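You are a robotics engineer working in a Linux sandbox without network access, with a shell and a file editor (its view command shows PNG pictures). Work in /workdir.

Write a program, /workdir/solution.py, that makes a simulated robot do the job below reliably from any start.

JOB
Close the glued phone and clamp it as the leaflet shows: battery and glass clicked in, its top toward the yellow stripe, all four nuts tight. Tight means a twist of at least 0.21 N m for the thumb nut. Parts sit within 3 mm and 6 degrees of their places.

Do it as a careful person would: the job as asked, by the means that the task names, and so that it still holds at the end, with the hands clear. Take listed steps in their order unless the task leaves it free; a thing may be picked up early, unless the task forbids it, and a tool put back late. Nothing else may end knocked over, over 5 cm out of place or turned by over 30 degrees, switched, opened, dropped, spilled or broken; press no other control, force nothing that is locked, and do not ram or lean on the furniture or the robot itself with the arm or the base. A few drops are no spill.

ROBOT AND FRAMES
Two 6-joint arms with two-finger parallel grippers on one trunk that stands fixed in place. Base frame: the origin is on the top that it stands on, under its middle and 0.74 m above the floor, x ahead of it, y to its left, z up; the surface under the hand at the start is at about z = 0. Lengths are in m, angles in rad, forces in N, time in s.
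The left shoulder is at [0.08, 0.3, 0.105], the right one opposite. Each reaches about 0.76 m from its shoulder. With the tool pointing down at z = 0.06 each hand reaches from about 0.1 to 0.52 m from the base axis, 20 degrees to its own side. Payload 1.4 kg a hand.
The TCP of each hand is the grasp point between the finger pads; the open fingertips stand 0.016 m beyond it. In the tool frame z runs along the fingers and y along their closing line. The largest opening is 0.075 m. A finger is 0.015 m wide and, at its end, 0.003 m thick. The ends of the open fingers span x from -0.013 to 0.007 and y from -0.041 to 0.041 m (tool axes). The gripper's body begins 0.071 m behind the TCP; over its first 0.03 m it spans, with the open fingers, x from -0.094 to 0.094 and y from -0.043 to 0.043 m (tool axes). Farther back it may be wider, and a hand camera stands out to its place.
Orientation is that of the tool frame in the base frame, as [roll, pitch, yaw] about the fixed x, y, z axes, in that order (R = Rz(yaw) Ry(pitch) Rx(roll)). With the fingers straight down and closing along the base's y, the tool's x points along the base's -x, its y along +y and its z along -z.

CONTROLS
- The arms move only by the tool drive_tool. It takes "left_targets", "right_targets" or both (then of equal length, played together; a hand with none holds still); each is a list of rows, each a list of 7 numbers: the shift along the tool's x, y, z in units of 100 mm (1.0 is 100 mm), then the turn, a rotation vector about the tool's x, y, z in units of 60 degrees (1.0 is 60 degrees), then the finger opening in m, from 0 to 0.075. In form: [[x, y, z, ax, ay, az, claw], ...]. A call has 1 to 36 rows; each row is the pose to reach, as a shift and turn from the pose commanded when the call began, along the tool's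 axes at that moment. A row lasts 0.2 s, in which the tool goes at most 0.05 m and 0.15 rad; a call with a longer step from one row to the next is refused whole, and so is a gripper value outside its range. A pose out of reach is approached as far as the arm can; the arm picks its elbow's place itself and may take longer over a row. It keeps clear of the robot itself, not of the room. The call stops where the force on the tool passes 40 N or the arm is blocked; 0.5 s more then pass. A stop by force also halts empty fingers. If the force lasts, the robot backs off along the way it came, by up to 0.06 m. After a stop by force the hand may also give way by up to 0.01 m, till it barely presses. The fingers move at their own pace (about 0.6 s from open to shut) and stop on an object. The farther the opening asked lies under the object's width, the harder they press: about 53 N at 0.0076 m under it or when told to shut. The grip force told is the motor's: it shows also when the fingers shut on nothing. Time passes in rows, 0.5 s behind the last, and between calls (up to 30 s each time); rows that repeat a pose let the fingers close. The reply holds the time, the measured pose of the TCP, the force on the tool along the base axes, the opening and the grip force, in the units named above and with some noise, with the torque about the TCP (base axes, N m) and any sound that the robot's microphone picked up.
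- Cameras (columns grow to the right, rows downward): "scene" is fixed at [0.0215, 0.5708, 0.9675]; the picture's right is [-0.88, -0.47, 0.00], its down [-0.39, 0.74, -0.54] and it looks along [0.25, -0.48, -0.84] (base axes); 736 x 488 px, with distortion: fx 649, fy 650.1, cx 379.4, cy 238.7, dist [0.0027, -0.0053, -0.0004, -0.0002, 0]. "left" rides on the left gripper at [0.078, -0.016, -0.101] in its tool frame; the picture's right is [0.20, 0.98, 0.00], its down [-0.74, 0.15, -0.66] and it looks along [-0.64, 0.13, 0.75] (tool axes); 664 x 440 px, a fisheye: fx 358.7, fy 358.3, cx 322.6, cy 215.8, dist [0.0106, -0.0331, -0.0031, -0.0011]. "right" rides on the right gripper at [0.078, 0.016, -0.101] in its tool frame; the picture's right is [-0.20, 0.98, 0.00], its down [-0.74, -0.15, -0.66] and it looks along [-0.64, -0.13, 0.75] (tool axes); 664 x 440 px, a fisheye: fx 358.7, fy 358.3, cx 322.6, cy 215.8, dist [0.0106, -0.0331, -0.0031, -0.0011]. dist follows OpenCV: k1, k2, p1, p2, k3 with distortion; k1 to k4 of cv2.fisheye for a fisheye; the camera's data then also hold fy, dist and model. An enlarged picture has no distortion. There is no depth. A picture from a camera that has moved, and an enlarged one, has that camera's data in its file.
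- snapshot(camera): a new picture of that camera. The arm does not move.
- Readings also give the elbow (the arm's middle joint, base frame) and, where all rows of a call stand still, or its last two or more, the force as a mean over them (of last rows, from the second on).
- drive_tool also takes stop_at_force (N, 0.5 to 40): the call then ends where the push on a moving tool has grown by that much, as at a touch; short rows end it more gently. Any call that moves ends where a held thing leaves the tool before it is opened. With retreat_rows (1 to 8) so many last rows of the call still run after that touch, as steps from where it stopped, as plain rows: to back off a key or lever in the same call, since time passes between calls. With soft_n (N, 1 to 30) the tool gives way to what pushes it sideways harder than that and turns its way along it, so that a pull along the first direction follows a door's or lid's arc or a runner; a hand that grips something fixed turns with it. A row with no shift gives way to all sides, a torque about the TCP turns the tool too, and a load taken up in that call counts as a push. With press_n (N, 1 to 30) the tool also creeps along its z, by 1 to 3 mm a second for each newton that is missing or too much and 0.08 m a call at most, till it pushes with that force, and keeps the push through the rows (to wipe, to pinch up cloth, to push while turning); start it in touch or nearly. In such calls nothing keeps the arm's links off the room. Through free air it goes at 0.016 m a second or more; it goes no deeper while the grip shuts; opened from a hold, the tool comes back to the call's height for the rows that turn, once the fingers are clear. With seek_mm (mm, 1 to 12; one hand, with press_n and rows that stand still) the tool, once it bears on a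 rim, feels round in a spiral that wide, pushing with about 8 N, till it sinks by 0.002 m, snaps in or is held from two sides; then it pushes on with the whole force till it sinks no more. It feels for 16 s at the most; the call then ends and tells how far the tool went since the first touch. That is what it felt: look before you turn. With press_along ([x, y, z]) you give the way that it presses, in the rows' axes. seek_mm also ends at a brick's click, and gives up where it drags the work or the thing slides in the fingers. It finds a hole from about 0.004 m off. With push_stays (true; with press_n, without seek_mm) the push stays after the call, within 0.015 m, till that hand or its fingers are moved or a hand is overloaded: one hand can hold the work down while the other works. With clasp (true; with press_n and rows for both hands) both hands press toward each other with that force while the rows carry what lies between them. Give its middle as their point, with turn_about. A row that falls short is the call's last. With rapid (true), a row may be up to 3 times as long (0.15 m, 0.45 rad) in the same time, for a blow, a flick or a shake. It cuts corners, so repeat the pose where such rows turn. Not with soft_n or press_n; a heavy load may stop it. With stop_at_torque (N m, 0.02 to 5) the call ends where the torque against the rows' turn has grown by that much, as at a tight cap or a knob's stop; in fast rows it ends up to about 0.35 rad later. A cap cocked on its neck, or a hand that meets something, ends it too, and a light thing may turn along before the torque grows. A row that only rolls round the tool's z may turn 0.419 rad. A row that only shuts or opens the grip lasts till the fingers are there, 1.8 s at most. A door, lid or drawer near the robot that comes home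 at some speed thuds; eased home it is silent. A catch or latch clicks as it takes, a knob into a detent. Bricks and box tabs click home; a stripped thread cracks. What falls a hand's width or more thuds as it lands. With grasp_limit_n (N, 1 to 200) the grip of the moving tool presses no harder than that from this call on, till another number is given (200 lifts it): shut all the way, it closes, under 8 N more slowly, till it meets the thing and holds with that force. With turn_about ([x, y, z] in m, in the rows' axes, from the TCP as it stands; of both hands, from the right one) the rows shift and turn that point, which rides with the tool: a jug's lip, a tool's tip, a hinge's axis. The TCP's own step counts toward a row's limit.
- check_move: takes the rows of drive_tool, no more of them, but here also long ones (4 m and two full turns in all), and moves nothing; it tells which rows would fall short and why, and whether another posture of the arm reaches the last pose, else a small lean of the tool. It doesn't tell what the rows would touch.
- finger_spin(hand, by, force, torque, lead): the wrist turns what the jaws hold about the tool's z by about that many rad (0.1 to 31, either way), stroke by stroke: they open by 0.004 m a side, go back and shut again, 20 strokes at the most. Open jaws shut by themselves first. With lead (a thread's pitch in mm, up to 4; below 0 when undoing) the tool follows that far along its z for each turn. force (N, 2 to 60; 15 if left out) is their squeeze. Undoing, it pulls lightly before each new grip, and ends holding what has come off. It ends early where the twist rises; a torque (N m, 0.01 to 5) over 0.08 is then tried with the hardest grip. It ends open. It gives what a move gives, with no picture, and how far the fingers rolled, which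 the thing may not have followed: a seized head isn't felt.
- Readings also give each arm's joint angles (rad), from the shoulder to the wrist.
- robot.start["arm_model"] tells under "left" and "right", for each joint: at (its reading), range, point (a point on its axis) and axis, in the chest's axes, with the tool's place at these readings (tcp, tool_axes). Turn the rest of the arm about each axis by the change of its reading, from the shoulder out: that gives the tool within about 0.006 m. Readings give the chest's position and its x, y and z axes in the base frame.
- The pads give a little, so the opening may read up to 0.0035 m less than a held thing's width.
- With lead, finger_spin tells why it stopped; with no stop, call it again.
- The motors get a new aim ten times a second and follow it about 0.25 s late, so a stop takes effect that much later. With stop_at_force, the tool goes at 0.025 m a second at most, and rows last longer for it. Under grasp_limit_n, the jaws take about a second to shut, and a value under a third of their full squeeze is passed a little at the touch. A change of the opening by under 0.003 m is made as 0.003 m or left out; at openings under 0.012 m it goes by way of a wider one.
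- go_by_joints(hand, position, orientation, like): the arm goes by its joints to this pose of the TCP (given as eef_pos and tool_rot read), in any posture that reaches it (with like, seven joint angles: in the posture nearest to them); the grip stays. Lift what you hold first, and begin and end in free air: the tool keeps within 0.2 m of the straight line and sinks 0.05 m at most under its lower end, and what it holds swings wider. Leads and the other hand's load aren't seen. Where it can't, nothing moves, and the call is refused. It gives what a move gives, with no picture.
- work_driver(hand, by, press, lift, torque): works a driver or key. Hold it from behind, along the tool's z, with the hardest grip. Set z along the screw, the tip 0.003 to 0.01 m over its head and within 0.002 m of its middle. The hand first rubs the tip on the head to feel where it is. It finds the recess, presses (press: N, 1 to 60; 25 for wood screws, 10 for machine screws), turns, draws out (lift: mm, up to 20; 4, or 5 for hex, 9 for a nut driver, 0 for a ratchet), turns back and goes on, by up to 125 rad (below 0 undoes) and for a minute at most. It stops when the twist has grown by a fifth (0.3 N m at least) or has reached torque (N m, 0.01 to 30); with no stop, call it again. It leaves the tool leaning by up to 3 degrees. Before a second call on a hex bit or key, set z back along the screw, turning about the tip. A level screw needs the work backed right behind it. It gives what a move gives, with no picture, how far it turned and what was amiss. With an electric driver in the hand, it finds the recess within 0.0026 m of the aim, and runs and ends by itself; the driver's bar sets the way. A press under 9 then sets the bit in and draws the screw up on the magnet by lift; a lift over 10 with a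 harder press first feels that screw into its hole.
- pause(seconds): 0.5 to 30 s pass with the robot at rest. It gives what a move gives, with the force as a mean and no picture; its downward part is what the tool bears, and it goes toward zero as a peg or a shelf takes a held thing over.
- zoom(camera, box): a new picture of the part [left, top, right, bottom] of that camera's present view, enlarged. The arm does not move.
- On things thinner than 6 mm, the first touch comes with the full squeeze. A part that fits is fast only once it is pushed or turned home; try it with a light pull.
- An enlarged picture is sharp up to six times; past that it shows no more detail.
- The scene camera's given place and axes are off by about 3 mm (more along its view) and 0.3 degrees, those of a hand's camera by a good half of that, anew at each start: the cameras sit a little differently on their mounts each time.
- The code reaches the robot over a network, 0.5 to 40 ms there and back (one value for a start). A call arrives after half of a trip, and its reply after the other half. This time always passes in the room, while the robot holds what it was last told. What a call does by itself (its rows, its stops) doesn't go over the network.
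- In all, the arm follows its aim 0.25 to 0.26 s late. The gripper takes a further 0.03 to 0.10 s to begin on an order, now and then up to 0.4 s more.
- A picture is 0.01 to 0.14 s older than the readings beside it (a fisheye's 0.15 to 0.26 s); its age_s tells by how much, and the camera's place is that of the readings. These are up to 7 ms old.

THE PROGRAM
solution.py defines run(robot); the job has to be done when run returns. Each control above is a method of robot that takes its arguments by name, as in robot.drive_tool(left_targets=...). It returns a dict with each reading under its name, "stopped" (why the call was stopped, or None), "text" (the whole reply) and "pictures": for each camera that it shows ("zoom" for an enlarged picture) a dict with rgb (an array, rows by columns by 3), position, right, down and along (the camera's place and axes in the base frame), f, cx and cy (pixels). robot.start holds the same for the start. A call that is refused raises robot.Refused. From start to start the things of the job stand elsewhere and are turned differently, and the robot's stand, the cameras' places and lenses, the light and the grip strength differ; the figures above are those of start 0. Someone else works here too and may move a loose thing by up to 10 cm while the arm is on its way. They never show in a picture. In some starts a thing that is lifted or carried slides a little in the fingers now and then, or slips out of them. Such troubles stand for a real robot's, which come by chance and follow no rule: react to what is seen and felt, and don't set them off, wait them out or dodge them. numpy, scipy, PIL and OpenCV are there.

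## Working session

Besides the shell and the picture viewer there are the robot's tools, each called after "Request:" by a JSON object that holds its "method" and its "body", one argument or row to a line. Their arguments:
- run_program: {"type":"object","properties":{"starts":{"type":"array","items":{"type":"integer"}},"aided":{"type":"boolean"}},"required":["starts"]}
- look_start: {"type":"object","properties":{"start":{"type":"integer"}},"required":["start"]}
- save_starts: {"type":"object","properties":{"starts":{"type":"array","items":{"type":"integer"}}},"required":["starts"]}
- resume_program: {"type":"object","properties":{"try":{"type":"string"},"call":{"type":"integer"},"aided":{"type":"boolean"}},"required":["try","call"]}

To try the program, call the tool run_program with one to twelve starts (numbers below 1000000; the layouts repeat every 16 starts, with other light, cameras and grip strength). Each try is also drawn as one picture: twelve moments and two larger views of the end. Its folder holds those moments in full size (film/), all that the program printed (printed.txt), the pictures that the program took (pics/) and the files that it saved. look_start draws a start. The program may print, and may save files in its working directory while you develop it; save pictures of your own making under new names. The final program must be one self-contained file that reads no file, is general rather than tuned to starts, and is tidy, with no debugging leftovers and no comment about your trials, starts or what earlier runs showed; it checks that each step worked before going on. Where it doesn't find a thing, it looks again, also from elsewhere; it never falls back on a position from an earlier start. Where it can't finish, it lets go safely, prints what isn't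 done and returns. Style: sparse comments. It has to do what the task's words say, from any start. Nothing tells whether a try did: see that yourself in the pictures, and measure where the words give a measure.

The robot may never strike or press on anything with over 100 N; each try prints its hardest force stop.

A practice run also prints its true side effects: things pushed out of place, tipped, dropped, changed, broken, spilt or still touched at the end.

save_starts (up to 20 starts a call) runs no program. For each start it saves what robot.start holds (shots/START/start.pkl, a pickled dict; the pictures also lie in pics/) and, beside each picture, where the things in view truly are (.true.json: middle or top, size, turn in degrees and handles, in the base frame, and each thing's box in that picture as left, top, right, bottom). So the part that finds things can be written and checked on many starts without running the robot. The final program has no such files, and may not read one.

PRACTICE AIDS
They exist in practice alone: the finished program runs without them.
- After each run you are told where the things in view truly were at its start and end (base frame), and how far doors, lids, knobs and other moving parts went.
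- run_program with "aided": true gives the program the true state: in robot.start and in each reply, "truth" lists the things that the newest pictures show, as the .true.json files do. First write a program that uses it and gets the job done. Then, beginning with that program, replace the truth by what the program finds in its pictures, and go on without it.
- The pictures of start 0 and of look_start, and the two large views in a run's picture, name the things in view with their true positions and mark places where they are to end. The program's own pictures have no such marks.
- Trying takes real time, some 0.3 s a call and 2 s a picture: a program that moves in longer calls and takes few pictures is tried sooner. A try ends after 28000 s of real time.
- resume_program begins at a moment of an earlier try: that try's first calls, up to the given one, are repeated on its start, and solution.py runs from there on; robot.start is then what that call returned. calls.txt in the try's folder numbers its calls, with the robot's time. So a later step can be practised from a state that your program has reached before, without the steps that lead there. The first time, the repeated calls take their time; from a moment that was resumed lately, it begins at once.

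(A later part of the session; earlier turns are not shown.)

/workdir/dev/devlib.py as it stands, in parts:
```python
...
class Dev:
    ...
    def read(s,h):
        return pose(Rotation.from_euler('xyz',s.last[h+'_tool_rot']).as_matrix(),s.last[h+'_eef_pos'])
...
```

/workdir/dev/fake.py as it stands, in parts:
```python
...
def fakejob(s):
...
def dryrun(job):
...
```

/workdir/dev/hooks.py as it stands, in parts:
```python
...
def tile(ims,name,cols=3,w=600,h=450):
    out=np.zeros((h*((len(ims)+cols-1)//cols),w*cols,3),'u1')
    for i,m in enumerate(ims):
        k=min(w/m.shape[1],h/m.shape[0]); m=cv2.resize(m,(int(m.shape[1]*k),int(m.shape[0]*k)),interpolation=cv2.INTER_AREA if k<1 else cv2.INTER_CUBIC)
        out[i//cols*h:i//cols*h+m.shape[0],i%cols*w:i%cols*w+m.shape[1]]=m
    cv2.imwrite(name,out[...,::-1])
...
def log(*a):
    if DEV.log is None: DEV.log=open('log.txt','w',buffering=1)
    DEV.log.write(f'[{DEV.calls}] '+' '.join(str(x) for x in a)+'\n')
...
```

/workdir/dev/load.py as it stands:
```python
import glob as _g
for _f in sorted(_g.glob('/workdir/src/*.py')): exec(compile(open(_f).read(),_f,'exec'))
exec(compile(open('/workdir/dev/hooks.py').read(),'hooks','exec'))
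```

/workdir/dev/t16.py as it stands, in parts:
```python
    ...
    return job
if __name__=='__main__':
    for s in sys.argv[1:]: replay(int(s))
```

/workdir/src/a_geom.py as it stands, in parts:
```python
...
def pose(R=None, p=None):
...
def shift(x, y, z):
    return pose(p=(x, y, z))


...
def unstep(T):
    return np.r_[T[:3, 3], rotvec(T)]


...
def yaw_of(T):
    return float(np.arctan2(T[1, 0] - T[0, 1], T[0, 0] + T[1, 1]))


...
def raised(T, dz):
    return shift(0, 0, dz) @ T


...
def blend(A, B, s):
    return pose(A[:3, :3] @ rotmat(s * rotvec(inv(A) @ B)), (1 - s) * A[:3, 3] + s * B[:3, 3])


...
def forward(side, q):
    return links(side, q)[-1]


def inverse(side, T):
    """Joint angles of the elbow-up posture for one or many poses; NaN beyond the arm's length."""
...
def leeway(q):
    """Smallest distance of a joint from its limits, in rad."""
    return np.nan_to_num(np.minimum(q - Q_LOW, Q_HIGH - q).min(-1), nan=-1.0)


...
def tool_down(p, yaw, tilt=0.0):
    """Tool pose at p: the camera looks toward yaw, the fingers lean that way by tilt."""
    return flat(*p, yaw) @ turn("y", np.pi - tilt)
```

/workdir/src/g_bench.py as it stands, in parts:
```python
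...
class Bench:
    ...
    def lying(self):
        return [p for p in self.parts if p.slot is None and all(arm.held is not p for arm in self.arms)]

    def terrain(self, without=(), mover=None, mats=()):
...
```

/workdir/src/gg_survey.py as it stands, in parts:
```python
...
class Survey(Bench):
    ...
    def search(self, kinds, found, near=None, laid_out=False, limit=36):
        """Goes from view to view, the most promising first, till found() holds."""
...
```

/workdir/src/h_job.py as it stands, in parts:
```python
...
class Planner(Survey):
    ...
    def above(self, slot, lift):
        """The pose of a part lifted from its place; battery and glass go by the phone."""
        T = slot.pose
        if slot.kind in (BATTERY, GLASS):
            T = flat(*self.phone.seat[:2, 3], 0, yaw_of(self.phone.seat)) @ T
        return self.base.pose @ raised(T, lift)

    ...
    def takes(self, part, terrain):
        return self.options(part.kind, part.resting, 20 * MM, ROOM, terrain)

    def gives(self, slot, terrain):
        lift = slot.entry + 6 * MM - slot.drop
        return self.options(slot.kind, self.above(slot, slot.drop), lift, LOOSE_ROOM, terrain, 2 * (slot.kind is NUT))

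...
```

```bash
            slot.seat = raised(slot.seat, -CLICK * (1 if "snap" in self.wire.sounds else 0.3))
        self.wire.sounds = ""

    def spans(self, arm, grip, slot, terrain):
        """For each like turn of the nut, how far the hand can turn on clockwise from there."""
        yaws = yaw_of(slot.seat) + np.arange(0, 2 * np.pi - NOTCH / 2, NOTCH)
        poses = self.above(slot, 0) @ np.array([turn("z", yaw) for yaw in yaws]) @ grip.pose
        able = np.isfinite(strain(arm, poses, 20 * MM, grip.width + NUT_ROOM, terrain))
        spans = np.cumprod([np.roll(able, k) for k in range(len(yaws))], 0)[1:].sum(0) * NOTCH
        return yaws[::6], spans[::6]

    def twist(self, arm, grip, slot, start, end, **options):
        """Turns the hand about a stud from one (yaw, lift) to another."""
        start, end = np.array(start), np.array(end)
        pace = 0.33 if abs(grip.tilt) < 6 * DEG else 0.2
        steps = (start + s * (end - start) for s in easing(abs(end - start)[0] / pace))
        way = [arm.joints(self.above(slot, lift) @ turn("z", yaw) @ grip.pose) for yaw, lift in steps]
        return arm.attempt(way, rapid=True, **options)

    def engage(self, move):
        """Starts the thread with the nut still in the grip that brought it."""
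        arm, slot = move.arm, move.slot
        self.assign(arm.held, slot, move.way_out, NUT_RESTS)
        arm.held = None
        yaws, spans = self.spans(arm, move.grip, slot, self.terrain(without=[slot.part]))
        span = np.clip(spans[0], 60 * DEG, 150 * DEG)
        sunk = span / (2 * np.pi) * PITCH
        self.twist(arm, move.grip, slot, (yaws[0], slot.drop), (yaws[0] - span, slot.drop - sunk), stop_at_torque=0.3)
        slot.seat = raised(slot.seat, -sunk) @ turn("z", -span)
        arm.set_jaws(move.grip.width + NUT_ROOM, rest=1)
        self.withdraw(arm)

    def stroke(self, arm, grip, slot, first, last, lift):
        """Turns the gripped nut fast while it is far from the bar, then by steps; returns the yaw reached and the twist."""
        def at(yaw):
            return yaw, lift - (first - yaw) / (2 * np.pi) * PITCH - (1 * MM if lift > NUT_RESTS - 0.6 * MM else 0)

        yaw, twist = max(last, first - max(lift - NUT_RUNS, 0) / PITCH * 2 * np.pi), 0.0
        if yaw < first and self.twist(arm, grip, slot, at(first), at(yaw), stop_at_torque=0.3):
            now = yaw_of(inv(self.base.pose) @ arm.pose @ inv(grip.pose))
            return first - np.clip(wrap(first - now - 2) + 2, 0, first - last), twist
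        if yaw == last and lift > 1.5 * MM:
            self.drag[arm].append(arm.torque[2])
        while yaw > last and twist < TIGHT:
            yaw, before = max(last, yaw - np.clip((TIGHT + 0.05 - twist) / 0.016, 3, 20) * DEG), yaw
            if self.twist(arm, grip, slot, at(before), at(yaw)):
                break
            twist = arm.torque[2] - np.median(self.drag[arm])
        return yaw, twist

    def tighten(self, slot):
        lift, terrain, choices = self.inspect(slot), self.terrain(without=[slot.part]), []
        for arm in self.arms:
            for grip in kind_grips(NUT):
                yaws, spans = self.spans(arm, grip, slot, terrain)
                worth = spans.max() / DEG - 25 * grip.cost - 3 * abs(grip.tilt) / DEG + 20 * arm.busy
                choices += [(worth, arm, grip, yaws[spans.argmax()], spans.max())] if spans.max() > 29 * DEG else []
        if not choices:
            raise Trouble("out of reach")
        _, arm, grip, first, span = max(choices, key=lambda c: c[0])
        last = first - (span + DEG) // (30 * DEG) * 30 * DEG

        def ready(height):
            return self.above(slot, lift + height) @ turn("z", first) @ grip.pose

        self.travel(arm, ready(24 * MM), grip.width + NUT_ROOM)
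        self.see_base(arm)
        arm.settle(ready(20 * MM), [1.5, 1.5, 5, 2, 2, 3])
        arm.glide(ready(0), 5 * MM)
        twist, idle, lowest = 0.0, 0.0, lift
        while idle < 700 * DEG:
            off = self.see_seat(arm, slot, np.array([0.4, 0.4, 0.7, 0.3, 0.3, 8]), 6)
            if off is None:
                raise Trouble("can't see the nut")
            lift = off[2] * MM
            if lift < lowest - 0.3 * MM:
                idle, lowest = 0.0, lift
            arm.settle(ready(0), [1.2, 1.2, 1.2, 1.5, 1.5, 3])
            arm.set_jaws(0.0, rest=1)
            if abs(arm.opening - grip.width + 1 * MM) > 3.5 * MM:
                raise Trouble("missed the grip")
            yaw, twist = self.stroke(arm, grip, slot, first, last, lift)
            lift -= (first - yaw) / (2 * np.pi) * PITCH
            slot.seat = raised(slot.pose, lift) @ turn("z", yaw)
            arm.set_jaws(grip.width + NUT_ROOM, rest=1)
            if twist >= TIGHT:
                self.withdraw(arm)
                if self.inspect(slot) > 0.8 * MM:
                    raise Trouble("the nut jams above the bar")
                return
            idle += max(first - yaw, 60 * DEG)
            if self.twist(arm, grip, slot, (yaw, lift), (first, lift)):
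                raise Trouble("the hand is blocked")
        raise Trouble("the nut doesn't go down")


# ---------------------------------------------------------------- the job

class Job(Fastening):
    def __init__(self, robot):
        super().__init__(robot)
        self.move = None

    def advance(self, kind):
        """One step toward having all parts of this kind in place."""
        self.seek(BASE)
        if self.move and self.move.arm.held:
            self.unload()
        slot = next((s for s in self.slots if s.kind is kind and s.part and not s.done), None)
        if slot:
            {BATTERY: self.click_in, GLASS: self.click_in, NUT: self.tighten}.get(kind, self.inspect)(slot)
            slot.done = True
            return
        self.seek(kind)
        move = self.move = self.choose(kind)
        if not move:
            for part in [p for p in self.lying() if p.kind is kind]:
                self.forget(part)
            raise Trouble(f"can't get at the {kind.name}")
        self.take(move)
        if not move.slot:
            return self.set_down(move.arm, move.way_out)
        self.insert(move.arm, move.slot, move.way_out)
        if kind is NUT:
            return self.engage(move)
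        self.assign(move.part, move.slot, move.way_out)
        self.wire.sounds = ""
        self.let_go(move.arm)

    def unload(self):
        """Puts what is in the hand on the table."""
        move = self.move
        move.part.pose = move.arm.pose @ move.arm.grip
        aside = self.put_down(move.part, {(move.arm, move.grip): (0.0, None)})
        if not aside:
            raise Stuck(f"no room to put the {move.part.kind.name} down")
        self.set_down(move.arm, aside.way_out)

    def recover(self):
        """Gets the hands free after a step went wrong, and notes a part that has slipped out."""
        self.wire.pause()
        move = self.move
        if move and move.arm.held and move.arm.opening < move.grip.width - 5 * MM:
            move.part.pose, move.arm.held = move.arm.pose @ move.arm.grip, None
            if move.slot and norm((move.part.pose - self.above(move.slot, 0))[:2, 3]) < 8 * MM:
                self.assign(move.part, move.slot, move.way_out, NUT_RESTS * (move.slot.kind is NUT))
            else:
                self.forget(move.part)
        for arm in self.arms:
            if arm.held:
                arm.glide(raised(arm.pose, max(0.09 - arm.pose[2, 3], 0)), 5 * MM)
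            elif arm.busy and arm.pose[2, 3] < 0.1:
                self.let_go(arm)

    def persist(self, action, done):
        for _ in range(14):
            try:
                while not done():
                    action()
                return
            except Stuck:
                raise
            except Trouble as trouble:
                reason = trouble
                try:
                    self.recover()
                except Trouble:
                    continue
        raise Stuck(reason)

    def assemble(self):
        self.persist(self.survey, lambda: self.surveyed)
        for kind in (CRADLE, PHONE, BATTERY, GLASS, PAD, SLEEVE, BAR, NUT):
            self.persist(lambda: self.advance(kind), lambda: all(s.done for s in self.slots if s.kind is kind))
        # A nut may have slackened as the other end of its bar was drawn down.
        for slot in self.slots[-4:]:
            slot.done = False
        self.persist(lambda: self.advance(NUT), lambda: all(s.done for s in self.slots))

    def retire(self):
        """Leaves the hands empty and clear of the work."""
        for action in [self.recover, lambda: self.move and self.move.arm.held and self.unload(),
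                       *(lambda arm=arm: self.park(arm) for arm in self.arms)]:
            try:
                action()
            except Trouble:
                continue


def run(robot):
    job = Job(robot)
    try:
        job.assemble()
    except Trouble as trouble:
        print(f"Stopped: {trouble}. Not done:", ", ".join(s.kind.name for s in job.slots if not s.done))
    else:
        print("The phone is closed and clamped.")
    job.retire()
E
python3 - <<'E'
def sub(p,pairs):
    s=open(p).read()
    for a,b in pairs:
        assert s.count(a)==1,(p,a,s.count(a)); s=s.replace(a,b)
    open(p,'w').write(s)
sub('/workdir/src/e_plan.py',[("def strain(","""@lru_cache
def kind_grips(kind):
    return [Grip(grip, tilt) for grip in kind.grips for tilt in TILTS]


def strain(""")])
sub('/workdir/src/a_geom.py',[("from collections import namedtuple\n","from collections import namedtuple\nfrom functools import lru_cache\n")])
sub('/workdir/src/gg_survey.py',[("        self.views, self.mats = [], []\n","        self.views, self.mats, self.surveyed = [], [], False\n"),("laid_out=True, limit=22)\n","laid_out=True, limit=22)\n        self.surveyed = True\n")])
sub('/workdir/src/h_job.py',[("""            seen = self.look(arm, self.base, focus, slip=slip, extra=extra, tries=tries)
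            if not seen:
                self.forget(self.base)
                raise Trouble("the base isn't where it was")
""","""            seen = self.see_base(arm, focus, slip=slip, extra=extra, tries=tries)
"""),("""        seen = self.look(arm, self.base, focus, extra={slot.part: spread}, tries=tries)
        if not seen:
            self.forget(self.base)
            raise Trouble("the base isn't where it was")
""","""        seen = self.see_base(arm, focus, extra={slot.part: spread}, tries=tries)
"""),("    def sight_load(","""    def see_base(self, arm, focus=None, **options):
        seen = self.look(arm, self.base, focus, **options)
        if not seen:
            self.forget(self.base)
            raise Trouble("the base isn't where it was")
        return seen

    def sight_load(""")])
E
cat > dev/fake.py <<'E'
# offline check of the planner on all layouts, with true places
exec(open('/workdir/dev/load.py').read())
import json,glob
def things(s):
    out=[]
    for f in sorted(glob.glob(f'/workdir/shots/{s}/pics/*.true.json')):
        for t in json.load(open(f))['things']:
            if not any(o['name']==t['name'] and norm(np.array(o['centre'])-t['centre'])<0.004 for o in out): out.append(t)
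    return out
class R: pass
def fakejob(s):
    r=R(); r.start=pickle.load(open(f'/workdir/shots/{s}/start.pkl','rb')); job=Job(r)
    job.wire.picture=lambda n,box=None: job.first[n]; job.find_leaflet()
    def add(k,T):
        p=Part(job.belief,k,T,ON_TABLE); job.parts.append(p)
        if k is BASE: job.base=p
        if k.mat is not None: job.mats.append(apply(T,MM*np.c_[k.mat,np.zeros(4)]))
    for t in things(s):
        if t['name'] in NAMES: add(NAMES[t['name']],truepose(t))
    if not any(p.kind is GLASS for p in job.parts): add(GLASS,[p for p in job.parts if p.kind is PHONE][0].pose@shift(0,0.096,0))
    return job
def dryrun(job):
    out=[]
    for slot0 in job.slots:
        kind=slot0.kind
        if not any(p.kind is kind for p in job.lying()):
            out.append('?'+kind.name); slot=[x for x in job.slots if x.kind is kind and not x.part][0]; job.assign(Part(job.belief,kind,np.eye(4),ON_TABLE),slot,np.eye(4)); continue
        for _ in range(6):
            m=job.choose(kind)
            if not m or m.slot: break
            m.part.pose=m.way_out; m.part.moves+=1; out.append(f'>{m.part.kind.name[:3]}{m.arm.name[0]}{m.grip.tilt/DEG:.0f}/{m.cost:.1f}')
        if m and m.slot:
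            job.assign(m.part,m.slot,m.way_out); x=''
            if kind is NUT:
                te=job.terrain(without=[m.part]); x='['+str(int(job.spans(m.arm,m.grip,m.slot,te)[1][0]/DEG))+' %d@%d]'%max((int(job.spans(a,g,m.slot,te)[1].max()/DEG),-abs(g.tilt/DEG)) for a in job.arms for g in kind_grips(NUT))
            if m.cost>1 or x: out.append(f'{kind.name[:3]}{m.arm.name[0]}{m.grip.tilt/DEG:.0f}/{m.cost:.1f}'+x)
        else:
            out.append(kind.name.upper()); job.assign([p for p in job.lying() if p.kind is kind][0],[x for x in job.slots if x.kind is kind and not x.part][0],np.eye(4))
    return ' '.join(out)
E
cat > dev/t14.py <<'E'
exec(open('/workdir/dev/fake.py').read())
for s in map(int,sys.argv[1:]):
    job=fakejob(s); t=time.time(); print(s,dryrun(job),f'{time.time()-t:.0f}s',flush=True)
E
(python3 dev/t14.py 0 1 2 3 4 5 6 7 > /tmp/o1 2>&1 & python3 dev/t14.py 8 9 10 11 12 13 14 15 > /tmp/o2 2>&1; wait); cat /tmp/o1 /tmp/o2
```

```text
0 cral15/1.0 barl20/2.2 nutl0/0.0[100 225@-5] nutr0/0.0[220 230@0] nutl10/0.3[105 205@-5] nutr15/0.7[90 144@-29] 2s
1 >crar35/5.1 >phor5/4.4 phor0/1.1 >glal0/3.5 slel25/1.9 >barl0/4.2 nutr0/0.0[110 234@-5] nutr0/0.0[90 244@-5] nutr0/0.1[230 230@0] nutr5/0.1[155 214@-5] 3s
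2 phor30/3.3 >glal0/3.5 slel25/1.9 ?sleeve >barl0/4.6 barr10/1.1 nutr0/0.0[105 230@-5] nutr5/0.1[140 230@-5] nutr10/0.3[100 210@-5] nutr25/1.9[110 115@-29] 3s
3 cral20/1.2 barl15/1.8 nutl0/0.0[225 225@0] nutr5/0.1[115 234@0] nutl10/0.4[124 155@-10] nutr15/0.7[94 140@-29] 2s
4 phor20/1.2 >glal-10/3.8 ?sleeve barl30/3.8 nutr0/0.0[110 234@-5] nutr0/0.0[94 249@-10] nutr5/0.1[94 214@-5] nutr15/0.7[90 180@-10] 2s
5 ?sleeve barr25/2.9 nutr0/0.0[94 255@-14] nutr0/0.0[115 239@-10] nutr15/0.7[100 249@-20] >nutl0/3.2 nutr0/0.0[100 220@0] 2s
6 crar15/1.9 barr-10/2.1 nutl0/0.0[110 234@-5] nutl0/0.0[220 220@0] nutr5/0.1[115 205@-5] nutr25/1.9[105 140@-29] 2s
7 >crar0/4.3 cral25/2.0 phol-10/1.5 ?sleeve ?sleeve barl20/2.4 nutr0/0.1[230 230@0] nutl10/0.3[165 210@-5] nutl15/0.7[84 130@-29] >nutr-20/4.5 nutr15/0.9[110 124@-25] 2s
8 >crar-15/3.6 padr20/1.8 nutl0/0.0[110 234@-5] nutr0/0.0[90 255@-14] nutr0/0.0[100 255@-10] nutr-10/0.6[165 165@-10] 3s
9 phor-5/1.4 >glar-15/4.0 sler30/2.8 >barl0/4.1 nutr0/0.0[115 234@0] nutr0/0.0[94 220@-5] nutr5/0.1[110 230@-5] nutr5/0.3[124 214@-5] 3s
10 >crar25/4.7 SLEEVE nutl0/0.0[110 230@0] nutr0/0.0[105 234@0] nutl5/0.1[155 214@-5] nutr10/0.3[100 150@-25] 3s
11 glal30/3.2 >slel0/3.5 barr0/2.6 barr30/3.8 nutr0/0.0[100 255@-10] nutr0/0.0[115 239@-10] nutl30/3.8[65 214@0] ?nut 3s
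12 crar15/1.0 phol20/1.2 glal20/1.2 nutr0/0.0[90 249@-10] nutr0/0.0[230 230@0] nutr0/0.0[100 220@0] nutl5/0.2[144 230@-10] 2s
13 CRADLE barr10/1.1 nutl0/0.0[175 234@0] nutl0/0.0[189 225@-5] nutr0/0.0[90 244@-5] nutr5/0.2[124 214@-5] 2s
14 >crar0/3.2 batr20/1.2 padr25/1.9 barr15/1.9 nutl0/0.0[234 239@-10] nutl0/0.0[94 220@-5] nutl10/0.3[105 234@-5] >nutr0/3.4 nutl5/0.1[225 225@0] 3s
15 >crar0/3.3 phol15/1.5 >glal0/3.6 slel30/2.9 >barl0/4.3 nutr0/0.0[205 234@0] nutr0/0.0[214 214@0] nutl15/0.7[84 155@-29] NUT 3s
```

```bash
cd /workdir; cat > dev/t21.py <<'E'
exec(open('/workdir/dev/fake.py').read())
def plot(job,hl=()):
    t=job.terrain(mats=job.mats); im=cv2.applyColorMap(np.clip(t.height.astype(int)*4+30*(t.height>0),0,255).astype('u1'),cv2.COLORMAP_VIRIDIS)[...,::-1].copy()
    for p in hl: cv2.circle(im,tuple(int(v) for v in ((p.pose[:2,3]-t.corner)/MM)[::-1]),50,(255,0,0),2)
    return im[150:950,200:1700][::-1,::-1]
ims=[]
_c=Planner.choose
def choose(self,kind):
    m=_c(self,kind)
    if not m:
        parts=[p for p in self.lying() if p.kind is kind]; ims.append(plot(self,parts))
        for p in parts:
            f=lambda d:[(a.name[0],round(g.tilt/DEG),round(c[0],1)) for (a,g),c in d.items()]
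            print(kind.name,p.pose[:3,3],yaw_of(p.pose)/DEG,'takes',f(self.takes(p,self.terrain(without=[p]))),'free',f(self.takes(p,None)))
        for s in self.slots:
            if s.kind is kind and not s.part: print(' slot',self.above(s,0)[:3,3],'gives',f(self.gives(s,self.terrain())),'free',f(self.gives(s,None)))
    return m
Planner.choose=choose
for s in map(int,sys.argv[1:]):
    job=fakejob(s); print(s,job.leaflet[:3,3]); dryrun(job)
tile(ims,'/tmp/a.png',2,900,480)
E
python3 dev/t21.py 10 13 15
```

```text
10 [0.56 0.04 0.  ]
sleeve [0.13 0.24 0.  ] 1.0 takes [] free [('l', 0, np.float64(0.0)), ('l', 5, np.float64(0.0)), ('l', 10, np.float64(0.2)), ('l', 15, np.float64(0.3)), ('l', 20, np.float64(0.6)), ('l', 25, np.float64(1.0)), ('l', 30, np.float64(1.4)), ('l', 35, np.float64(1.9)), ('l', -5, np.float64(0.1)), ('l', -10, np.float64(0.2)), ('l', -15, np.float64(0.5)), ('l', -20, np.float64(0.9)), ('l', -25, np.float64(1.4)), ('r', 25, np.float64(1.0)), ('r', 30, np.float64(1.4)), ('r', 35, np.float64(1.9)), ('r', -25, np.float64(2.7))]
 slot [0.41 0.07 0.02] gives [('l', 0, np.float64(0.1)), ('l', 5, np.float64(0.2)), ('l', 10, np.float64(0.2)), ('l', 15, np.float64(0.3)), ('l', 20, np.float64(0.6)), ('l', 25, np.float64(1.0)), ('l', 30, np.float64(1.4)), ('l', 35, np.float64(1.9)), ('l', -5, np.float64(0.1)), ('l', -10, np.float64(0.2)), ('l', -15, np.float64(0.5)), ('l', -20, np.float64(0.9)), ('l', -25, np.float64(1.5)), ('r', 20, np.float64(1.5)), ('r', 25, np.float64(1.0)), ('r', 30, np.float64(1.4)), ('r', 35, np.float64(1.9)), ('r', -15, np.float64(1.1)), ('r', -20, np.float64(1.0)), ('r', -25, np.float64(1.7))] free [('l', 0, np.float64(0.0)), ('l', 5, np.float64(0.2)), ('l', 10, np.float64(0.2)), ('l', 15, np.float64(0.3)), ('l', 20, np.float64(0.6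)), ('l', 25, np.float64(1.0)), ('l', 30, np.float64(1.4)), ('l', 35, np.float64(1.9)), ('l', -5, np.float64(0.1)), ('l', -10, np.float64(0.2)), ('l', -15, np.float64(0.5)), ('l', -20, np.float64(0.9)), ('l', -25, np.float64(1.4)), ('r', 20, np.float64(0.7)), ('r', 25, np.float64(1.0)), ('r', 30, np.float64(1.4)), ('r', 35, np.float64(1.9)), ('r', -15, np.float64(1.1)), ('r', -20, np.float64(1.0)), ('r', -25, np.float64(1.4))]
13 [0.59 0.03 0.  ]
cradle [ 0.15 -0.32  0.  ] 170.0 takes [] free [('r', 0, np.float64(0.0)), ('r', 5, np.float64(0.0)), ('r', 10, np.float64(0.3)), ('r', 15, np.float64(0.8)), ('r', 20, np.float64(1.6)), ('r', -5, np.float64(0.1)), ('r', -10, np.float64(0.2)), ('r', -15, np.float64(0.5)), ('r', -20, np.float64(0.9)), ('r', -25, np.float64(1.4)), ('r', 0, np.float64(0.0)), ('r', 5, np.float64(0.0)), ('r', 10, np.float64(0.3)), ('r', 15, np.float64(0.7)), ('r', 20, np.float64(1.6)), ('r', -5, np.float64(0.1)), ('r', -10, np.float64(0.2)), ('r', -15, np.float64(0.5)), ('r', -20, np.float64(0.9)), ('r', -25, np.float64(1.4))]
 slot [0.38 0.03 0.02] gives [('l', 0, np.float64(0.0)), ('l', 5, np.float64(0.0)), ('l', 10, np.float64(0.2)), ('l', 15, np.float64(0.3)), ('l', 20, np.float64(0.6)), ('l', 25, np.float64(1.0)), ('l', 30, np.float64(1.4)), ('l', 35, np.float64(1.9)), ('r', 5, np.float64(1.2)), ('r', 10, np.float64(0.2)), ('r', 15, np.float64(0.3)), ('r', 20, np.float64(0.6)), ('r', 25, np.float64(1.0)), ('r', 30, np.float64(1.4)), ('r', 35, np.float64(1.9)), ('r', 0, np.float64(0.6)), ('r', 5, np.float64(1.2)), ('r', -5, np.float64(0.4)), ('r', -10, np.float64(0.7)), ('r', -15, np.float64(1.9)), ('r', -20, np.float64(2.8))] free [('l', 0, np.float64(0.0)), ('l', 5, np.float64(0.0)), ('l', 10, np.float64(0.2)), ('l', 15, np.float64(0.3)), ('l',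 20, np.float64(0.6)), ('l', 25, np.float64(1.0)), ('l', 30, np.float64(1.4)), ('l', 35, np.float64(1.9)), ('r', 5, np.float64(1.2)), ('r', 10, np.float64(0.2)), ('r', 15, np.float64(0.3)), ('r', 20, np.float64(0.6)), ('r', 25, np.float64(1.0)), ('r', 30, np.float64(1.4)), ('r', 35, np.float64(1.9)), ('r', 0, np.float64(0.6)), ('r', 5, np.float64(1.2)), ('r', -5, np.float64(0.4)), ('r', -10, np.float64(0.3)), ('r', -15, np.float64(0.5)), ('r', -20, np.float64(0.9)), ('r', -25, np.float64(1.4))]
15 [ 0.58 -0.06  0.  ]
nut [0.15 0.27 0.  ] -31.0 takes [] free [('l', 0, np.float64(0.0)), ('l', 5, np.float64(0.0)), ('l', 10, np.float64(0.2)), ('l', 15, np.float64(0.3)), ('l', 20, np.float64(0.6)), ('l', 25, np.float64(1.0)), ('l', 30, np.float64(1.4)), ('l', 35, np.float64(1.9)), ('l', -5, np.float64(0.1)), ('l', -10, np.float64(0.2)), ('l', -15, np.float64(0.5)), ('l', -20, np.float64(0.9)), ('l', -25, np.float64(1.4)), ('r', 30, np.float64(1.4)), ('r', 35, np.float64(1.9))]
 slot [ 0.47 -0.06  0.05] gives [('l', 35, np.float64(1.9)), ('r', 15, np.float64(0.3)), ('r', 20, np.float64(0.6)), ('r', 25, np.float64(1.0)), ('r', 30, np.float64(1.4)), ('r', 35, np.float64(1.9))] free [('l', 35, np.float64(1.9)), ('r', 15, np.float64(0.3)), ('r', 20, np.float64(0.6)), ('r', 25, np.float64(1.0)), ('r', 30, np.float64(1.4)), ('r', 35, np.float64(1.9))]
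```

View /tmp/a.png

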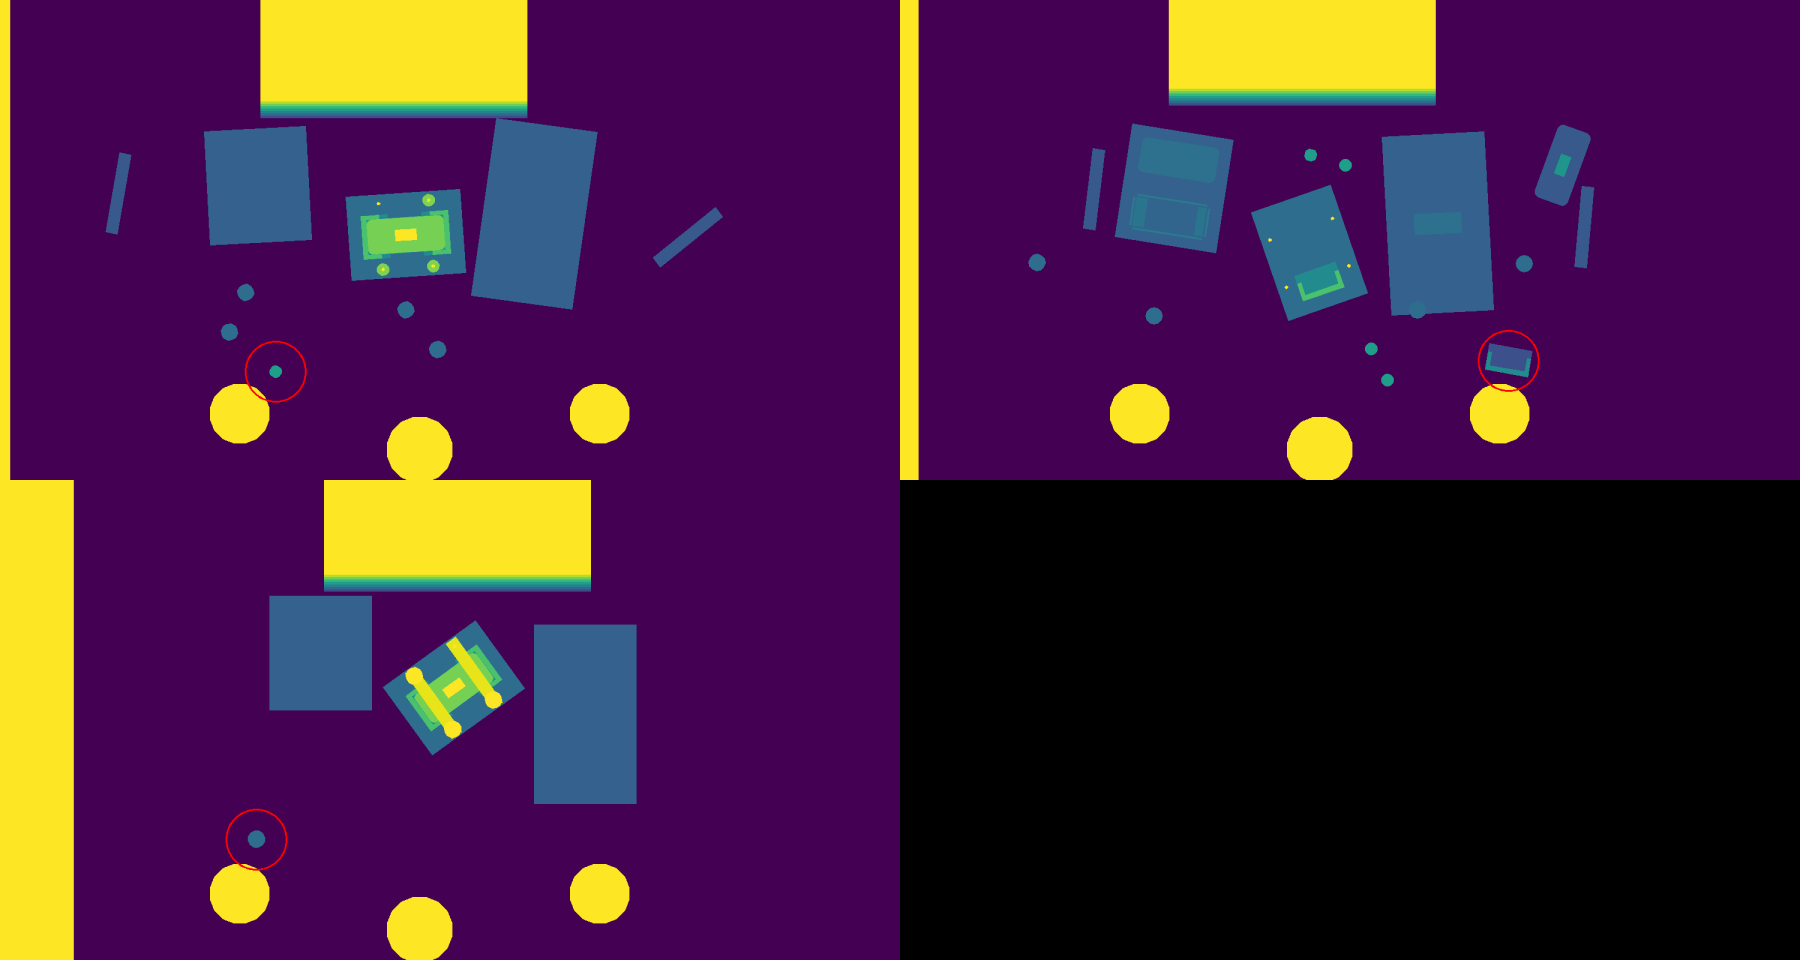

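```bash
cd /workdir; cat > solution.py <<'E'
exec(open('/workdir/dev/load.py').read())
def run(robot):
    job=Job(robot); arm=job.arms[1]; root=ROOT['right']*[1,1,0]; first=True
    for az in (0,40,-60):
      for roll,tilt in ((0,0),(45,0),(90,0),(-90,0),(110,0),(0,-25),(60,-15),(80,-15)):
        out=[]
        for r in (0.15,0.13,0.115,0.10,0.09,0.08,0.07,0.06):
            T=tool_down(root+[r*np.cos(az*DEG),r*np.sin(az*DEG),0.008],(az+roll)*DEG,tilt*DEG)@shift(0,0,-TIP)
            if leeway(inverse('right',T))<0: out.append('lim'); continue
            A=raised(T,0.08); rows=[[*map(float,unstep(inv(arm.command)@X)/(UNITS*([100]*3+[60]*3))),0.04] for X in (blend(arm.command,A,.5),A,raised(T,0.04),T)]
            rep=robot.check_move(right_targets=rows); txt=rep['text'].replace('\n',' ')
            if txt not in globals().setdefault('SEEN',[]) and len(SEEN)<6: SEEN.append(txt); log(az,roll,r,txt[:400])
            out.append('ok' if 'short' not in txt or 'no row' in txt.lower() else 'X')
            if out[-1]=='X': out[-1]='X'+txt[txt.index('short'):][:0]
        log(az,roll,tilt,out)
E
```

```text
(no output)
```

Request:
{"method": "run_program", "body": {
  "starts": [13],
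  "aided": true
}}

```text
start 13: the program ran to its end; ended at 5 s after 192 calls; force stops 0; side effects: none; picture: runs/018_start13/film.png
truly, at the start (base frame, m): clamp base middle [0.328, 0.017, 0.03], turned 19.0 degrees; end cradle middle [0.165, 0.409, 0.011], turned 81.0 degrees; end cradle middle [0.149, -0.315, 0.011], turned 170.0 degrees; stop sleeve middle [0.168, -0.086, 0.014], turned -51.0 degrees; stop sleeve middle [0.491, 0.015, 0.014], turned -7.0 degrees; stop sleeve middle [0.474, -0.043, 0.014], turned 40.0 degrees; stop sleeve middle [0.116, -0.113, 0.014], turned 161.0 degrees; clamp bar middle [0.434, 0.376, 0.005], turned -97.0 degrees; clamp bar middle [0.371, -0.441, 0.005], turned 85.0 degrees; glued phone middle [0.388, 0.25, 0.016], turned -99.0 degrees; pressure pad middle [0.474, -0.405, 0.013], turned -20.0 degrees; thumb nut middle [0.223, 0.276, 0.008], turned 0.0 degrees; thumb nut middle [0.312, 0.471, 0.008], turned 54.0 degrees; thumb nut middle [0.31, -0.341, 0.008], turned -149.0 degrees; thumb nut middle [0.233, -0.163, 0.008], turned -155.0 degrees; slim battery pack middle [0.377, -0.197, 0.014], turned -87.0 degrees
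truly, at the end (base frame, m): clamp base middle [0.328, 0.017, 0.03], turned 19.0 degrees; end cradle middle [0.165, 0.409, 0.011], turned 81.0 degrees; end cradle middle [0.149, -0.315, 0.011], turned 170.0 degrees; stop sleeve middle [0.168, -0.086, 0.014], turned -51.0 degrees; stop sleeve middle [0.491, 0.015, 0.014], turned -7.0 degrees; stop sleeve middle [0.474, -0.043, 0.014], turned 40.0 degrees; stop sleeve middle [0.116, -0.113, 0.014], turned 161.0 degrees; clamp bar middle [0.434, 0.376, 0.005], turned -97.0 degrees; clamp bar middle [0.371, -0.441, 0.005], turned 85.0 degrees; glued phone middle [0.388, 0.25, 0.016], turned -99.0 degrees; pressure pad middle [0.474, -0.405, 0.013], turned -20.0 degrees; thumb nut middle [0.223, 0.276, 0.008], turned 0.0 degrees; thumb nut middle [0.312, 0.471, 0.008], turned 54.0 degrees; thumb nut middle [0.31, -0.341, 0.008], turned -149.0 degrees; thumb nut middle [0.233, -0.163, 0.008], turned -155.0 degrees; slim battery pack middle [0.377, -0.197, 0.014], turned -87.0 degrees
```

```bash
cd /workdir; cat runs/018_start13/log.txt
```

```text
[0] 0 0 0.15 right hand would fall short: row 4 (row 4: the arm would meet the robot's body; short by 0.034 m and 0.0 rad; no clear posture reaches the last pose from here; it does with the tool turned by [-0.262, 0.0, 0.0] rad about the base axes)
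[0] 0 0 0.13 right hand would fall short: row 3, 4 (row 3: the arm would meet the robot's body; short by 0.014 m and 0.0 rad; no clear posture reaches the last pose from here; it does with the tool turned by [-0.192, 0.192, 0.0] rad about the base axes)
[0] 0 0 0.115 right hand would fall short: row 3, 4 (row 3: the arm would meet the robot's body; short by 0.027 m and 0.0 rad; no clear posture reaches the last pose from here; it does with the tool turned by [-0.367, 0.367, 0.0] rad about the base axes)
[0] 0 0 0.1 right hand would fall short: row 2, 3, 4 (row 2: the arm would meet the robot's body; short by 0.004 m and 0.0 rad; no clear posture reaches the last pose from here; it does with the tool turned by [-0.367, 0.367, 0.0] rad about the base axes)
[0] 0 0 0.09 right hand would fall short: row 2, 3, 4 (row 2: the arm would meet the robot's body; short by 0.013 m and 0.0 rad; no clear posture reaches the last pose from here; it does with the tool turned by [-0.367, 0.367, 0.0] rad about the base axes)
[0] 0 0 0.08 right hand would fall short: row 2, 3, 4 (row 2: the arm would meet the robot's body; short by 0.023 m and 0.0 rad; no clear posture reaches the last pose from here)
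[0] 0 0 0 ['X', 'X', 'X', 'X', 'X', 'X', 'X', 'X']
[0] 0 45 0 ['ok', 'ok', 'X', 'X', 'X', 'X', 'X', 'X']
[0] 0 90 0 ['ok', 'X', 'X', 'X', 'X', 'X', 'X', 'X']
[0] 0 -90 0 ['ok', 'X', 'X', 'X', 'X', 'X', 'X', 'X']
[0] 0 110 0 ['ok', 'X', 'X', 'X', 'X', 'X', 'X', 'X']
[0] 0 0 -25 ['ok', 'ok', 'ok', 'X', 'X', 'X', 'X', 'X']
[0] 0 60 -15 ['ok', 'ok', 'ok', 'X', 'X', 'X', 'X', 'X']
[0] 0 80 -15 ['ok', 'ok', 'X', 'X', 'X', 'X', 'X', 'X']
[0] 40 0 0 ['X', 'X', 'X', 'X', 'X', 'X', 'X', 'X']
[0] 40 45 0 ['ok', 'ok', 'X', 'X', 'X', 'X', 'X', 'X']
[0] 40 90 0 ['ok', 'X', 'X', 'X', 'X', 'X', 'X', 'X']
[0] 40 -90 0 ['ok', 'X', 'X', 'X', 'X', 'X', 'X', 'X']
[0] 40 110 0 ['ok', 'X', 'X', 'X', 'X', 'X', 'X', 'X']
[0] 40 0 -25 ['ok', 'ok', 'ok', 'X', 'X', 'X', 'X', 'X']
[0] 40 60 -15 ['ok', 'ok', 'X', 'X', 'X', 'X', 'X', 'X']
[0] 40 80 -15 ['ok', 'X', 'X', 'X', 'X', 'X', 'X', 'X']
[0] -60 0 0 ['X', 'X', 'X', 'X', 'X', 'X', 'X', 'X']
[0] -60 45 0 ['ok', 'ok', 'X', 'X', 'X', 'X', 'X', 'X']
[0] -60 90 0 ['ok', 'X', 'X', 'X', 'X', 'X', 'X', 'X']
[0] -60 -90 0 ['X', 'X', 'X', 'X', 'X', 'X', 'X', 'X']
[0] -60 110 0 ['ok', 'X', 'X', 'X', 'X', 'X', 'X', 'X']
[0] -60 0 -25 ['ok', 'ok', 'ok', 'X', 'X', 'X', 'X', 'X']
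[0] -60 60 -15 ['ok', 'ok', 'ok', 'X', 'X', 'X', 'X', 'X']
[0] -60 80 -15 ['ok', 'ok', 'X', 'X', 'X', 'X', 'X', 'X']
```

```bash
cd /workdir; cat > solution.py <<'E'
exec(open('/workdir/dev/load.py').read())
import re
def run(robot):
    job=Job(robot); data=[]; rng=np.random.default_rng(int(abs(robot.start['left_eef_pos'][0])*1e4))
    for k in range(330):
        arm=job.arms[k%2]; root=ROOT[arm.name]*[1,1,0]
        az=rng.uniform(-100,100); roll=rng.uniform(-112,112); tilt=rng.choice([-40,-35,-30,-25,-15,0,0,15,30]); z=rng.choice([0.004,0.012,0.03,0.06,0.1,0.14])
        P=lambda r: tool_down(root+[r*np.cos(az*DEG),r*np.sin(az*DEG),z],(az+roll)*DEG,tilt*DEG)@shift(0,0,-TIP)
        rs=np.arange(0.24,0.03,-0.01); ok=leeway(inverse(arm.name,np.array([P(r) for r in rs])))>0
        if ok.sum()<4: continue
        rs=rs[ok]; A=P(rs[0]); q0,q1=inverse(arm.name,arm.command),inverse(arm.name,A)
        way=[forward(arm.name,q0+(q1-q0)*s) for s in (.25,.5,.75)]+[P(r) for r in rs]
        rows=[[*map(float,unstep(inv(arm.command)@X)/(UNITS*([100]*3+[60]*3))),0.04] for X in way]
        try: txt=robot.check_move(**{arm.name+'_targets':rows})['text']
        except robot.Refused as e: txt='REF '+str(e)
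        data.append((arm.name,az,roll,tilt,z,rs,txt))
    pickle.dump(data,open('probe.pkl','wb'))
E
```

```text
(no output)
```

Request:
{"method": "run_program", "body": {
  "starts": [13,10],
  "aided": true
}}

```text
start 13: the program ran to its end; ended at 7 s after 297 calls; force stops 0; side effects: none; picture: runs/019_start13/film.png
truly, at the start (base frame, m): clamp base middle [0.328, 0.017, 0.03], turned 19.0 degrees; end cradle middle [0.165, 0.409, 0.011], turned 81.0 degrees; end cradle middle [0.149, -0.315, 0.011], turned 170.0 degrees; stop sleeve middle [0.168, -0.086, 0.014], turned -51.0 degrees; stop sleeve middle [0.491, 0.015, 0.014], turned -7.0 degrees; stop sleeve middle [0.474, -0.043, 0.014], turned 40.0 degrees; stop sleeve middle [0.116, -0.113, 0.014], turned 161.0 degrees; clamp bar middle [0.434, 0.376, 0.005], turned -97.0 degrees; clamp bar middle [0.371, -0.441, 0.005], turned 85.0 degrees; glued phone middle [0.388, 0.25, 0.016], turned -99.0 degrees; pressure pad middle [0.474, -0.405, 0.013], turned -20.0 degrees; thumb nut middle [0.223, 0.276, 0.008], turned 0.0 degrees; thumb nut middle [0.312, 0.471, 0.008], turned 54.0 degrees; thumb nut middle [0.31, -0.341, 0.008], turned -149.0 degrees; thumb nut middle [0.233, -0.163, 0.008], turned -155.0 degrees; slim battery pack middle [0.377, -0.197, 0.014], turned -87.0 degrees
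truly, at the end (base frame, m): clamp base middle [0.328, 0.017, 0.03], turned 19.0 degrees; end cradle middle [0.165, 0.409, 0.011], turned 81.0 degrees; end cradle middle [0.149, -0.315, 0.011], turned 170.0 degrees; stop sleeve middle [0.168, -0.086, 0.014], turned -51.0 degrees; stop sleeve middle [0.491, 0.015, 0.014], turned -7.0 degrees; stop sleeve middle [0.474, -0.043, 0.014], turned 40.0 degrees; stop sleeve middle [0.116, -0.113, 0.014], turned 161.0 degrees; clamp bar middle [0.434, 0.376, 0.005], turned -97.0 degrees; clamp bar middle [0.371, -0.441, 0.005], turned 85.0 degrees; glued phone middle [0.388, 0.25, 0.016], turned -99.0 degrees; pressure pad middle [0.474, -0.405, 0.013], turned -20.0 degrees; thumb nut middle [0.223, 0.276, 0.008], turned 0.0 degrees; thumb nut middle [0.312, 0.471, 0.008], turned 54.0 degrees; thumb nut middle [0.31, -0.341, 0.008], turned -149.0 degrees; thumb nut middle [0.233, -0.163, 0.008], turned -155.0 degrees; slim battery pack middle [0.377, -0.197, 0.014], turned -87.0 degrees

start 10: the program ran to its end; ended at 4 s after 270 calls; force stops 0; side effects: none; picture: runs/019_start10/film.png
truly, at the start (base frame, m): clamp base middle [0.358, 0.023, 0.03], turned -86.0 degrees; end cradle middle [0.25, 0.166, 0.011], turned 98.0 degrees; end cradle middle [0.515, 0.003, 0.011], turned 117.0 degrees; stop sleeve middle [0.13, 0.24, 0.014], turned 1.0 degrees; stop sleeve middle [0.464, 0.098, 0.014], turned 176.0 degrees; stop sleeve middle [0.242, 0.081, 0.014], turned -3.0 degrees; stop sleeve middle [0.221, -0.236, 0.014], turned -89.0 degrees; clamp bar middle [0.427, 0.502, 0.005], turned 80.0 degrees; clamp bar middle [0.354, -0.447, 0.005], turned 39.0 degrees; glued phone middle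 [0.392, 0.267, 0.016], turned -87.0 degrees; pressure pad middle [0.291, -0.395, 0.02], turned -91.0 degrees; thumb nut middle [0.196, 0.317, 0.008], turned -133.0 degrees; thumb nut middle [0.262, 0.29, 0.008], turned -102.0 degrees; thumb nut middle [0.233, 0.023, 0.008], turned -12.0 degrees; thumb nut middle [0.167, -0.03, 0.008], turned -160.0 degrees; slim battery pack middle [0.393, -0.191, 0.014], turned -98.0 degrees
truly, at the end (base frame, m): clamp base middle [0.358, 0.023, 0.03], turned -86.0 degrees; end cradle middle [0.25, 0.166, 0.011], turned 98.0 degrees; end cradle middle [0.515, 0.003, 0.011], turned 117.0 degrees; stop sleeve middle [0.13, 0.24, 0.014], turned 1.0 degrees; stop sleeve middle [0.464, 0.098, 0.014], turned 176.0 degrees; stop sleeve middle [0.242, 0.081, 0.014], turned -3.0 degrees; stop sleeve middle [0.221, -0.236, 0.014], turned -89.0 degrees; clamp bar middle [0.427, 0.502, 0.005], turned 80.0 degrees; clamp bar middle [0.354, -0.447, 0.005], turned 39.0 degrees; glued phone middle [0.392, 0.267, 0.016], turned -87.0 degrees; pressure pad middle [0.291, -0.395, 0.02], turned -91.0 degrees; thumb nut middle [0.196, 0.317, 0.008], turned -133.0 degrees; thumb nut middle [0.262, 0.29, 0.008], turned -102.0 degrees; thumb nut middle [0.233, 0.023, 0.008], turned -12.0 degrees; thumb nut middle [0.167, -0.03, 0.008], turned -160.0 degrees; slim battery pack middle [0.393, -0.191, 0.014], turned -98.0 degrees
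```

```bash
cd /workdir; cat > dev/t22.py <<'E'
exec(open('/workdir/dev/load.py').read())
import re,collections
D=[d for f in _g.glob('/workdir/runs/019_*/probe.pkl') for d in pickle.load(open(f,'rb'))]
why=collections.Counter(); R=[]
for name,az,roll,tilt,z,rs,txt in D:
    m=re.search(r'\(row (\d+): ([^;]*); short by ([\d.]+) m',txt)
    why[m.group(2) if m else txt[:40]]+=1
    if m and 'body' in m.group(2) and int(m.group(1))>4: R.append((name=='left',az,roll,tilt,z,rs[int(m.group(1))-4]+float(m.group(3))))
R=np.array(R)
if __name__=='__main__':
    print(why,len(R))
    import matplotlib; matplotlib.use('Agg'); import matplotlib.pyplot as plt
    f,ax=plt.subplots(2,4,figsize=(18,9))
    for a,t in zip(ax.flat,(-40,-35,-30,-25,-15,0,15,30)):
        S=R[R[:,3]==t]; c=a.scatter(S[:,2],S[:,5],c=S[:,4],cmap='jet',vmin=0,vmax=.14,s=20+abs(S[:,1])); a.set_title(t); a.grid()
    plt.savefig('/tmp/a.png')
E
python3 dev/t22.py
```

```text
Counter({"the arm would meet the robot's body": 457, 'every row is in reach': 98, 'joint 6 at its end (1 is at the shoulder)': 11, 'joint 4 at its end (1 is at the shoulder)': 1}) 432Traceback (most recent call last):
  File "/workdir/dev/t22.py", line 12, in <module>
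    import matplotlib; matplotlib.use('Agg'); import matplotlib.pyplot as plt
    ^^^^^^^^^^^^^^^^^
ModuleNotFoundError: No module named 'matplotlib'
```

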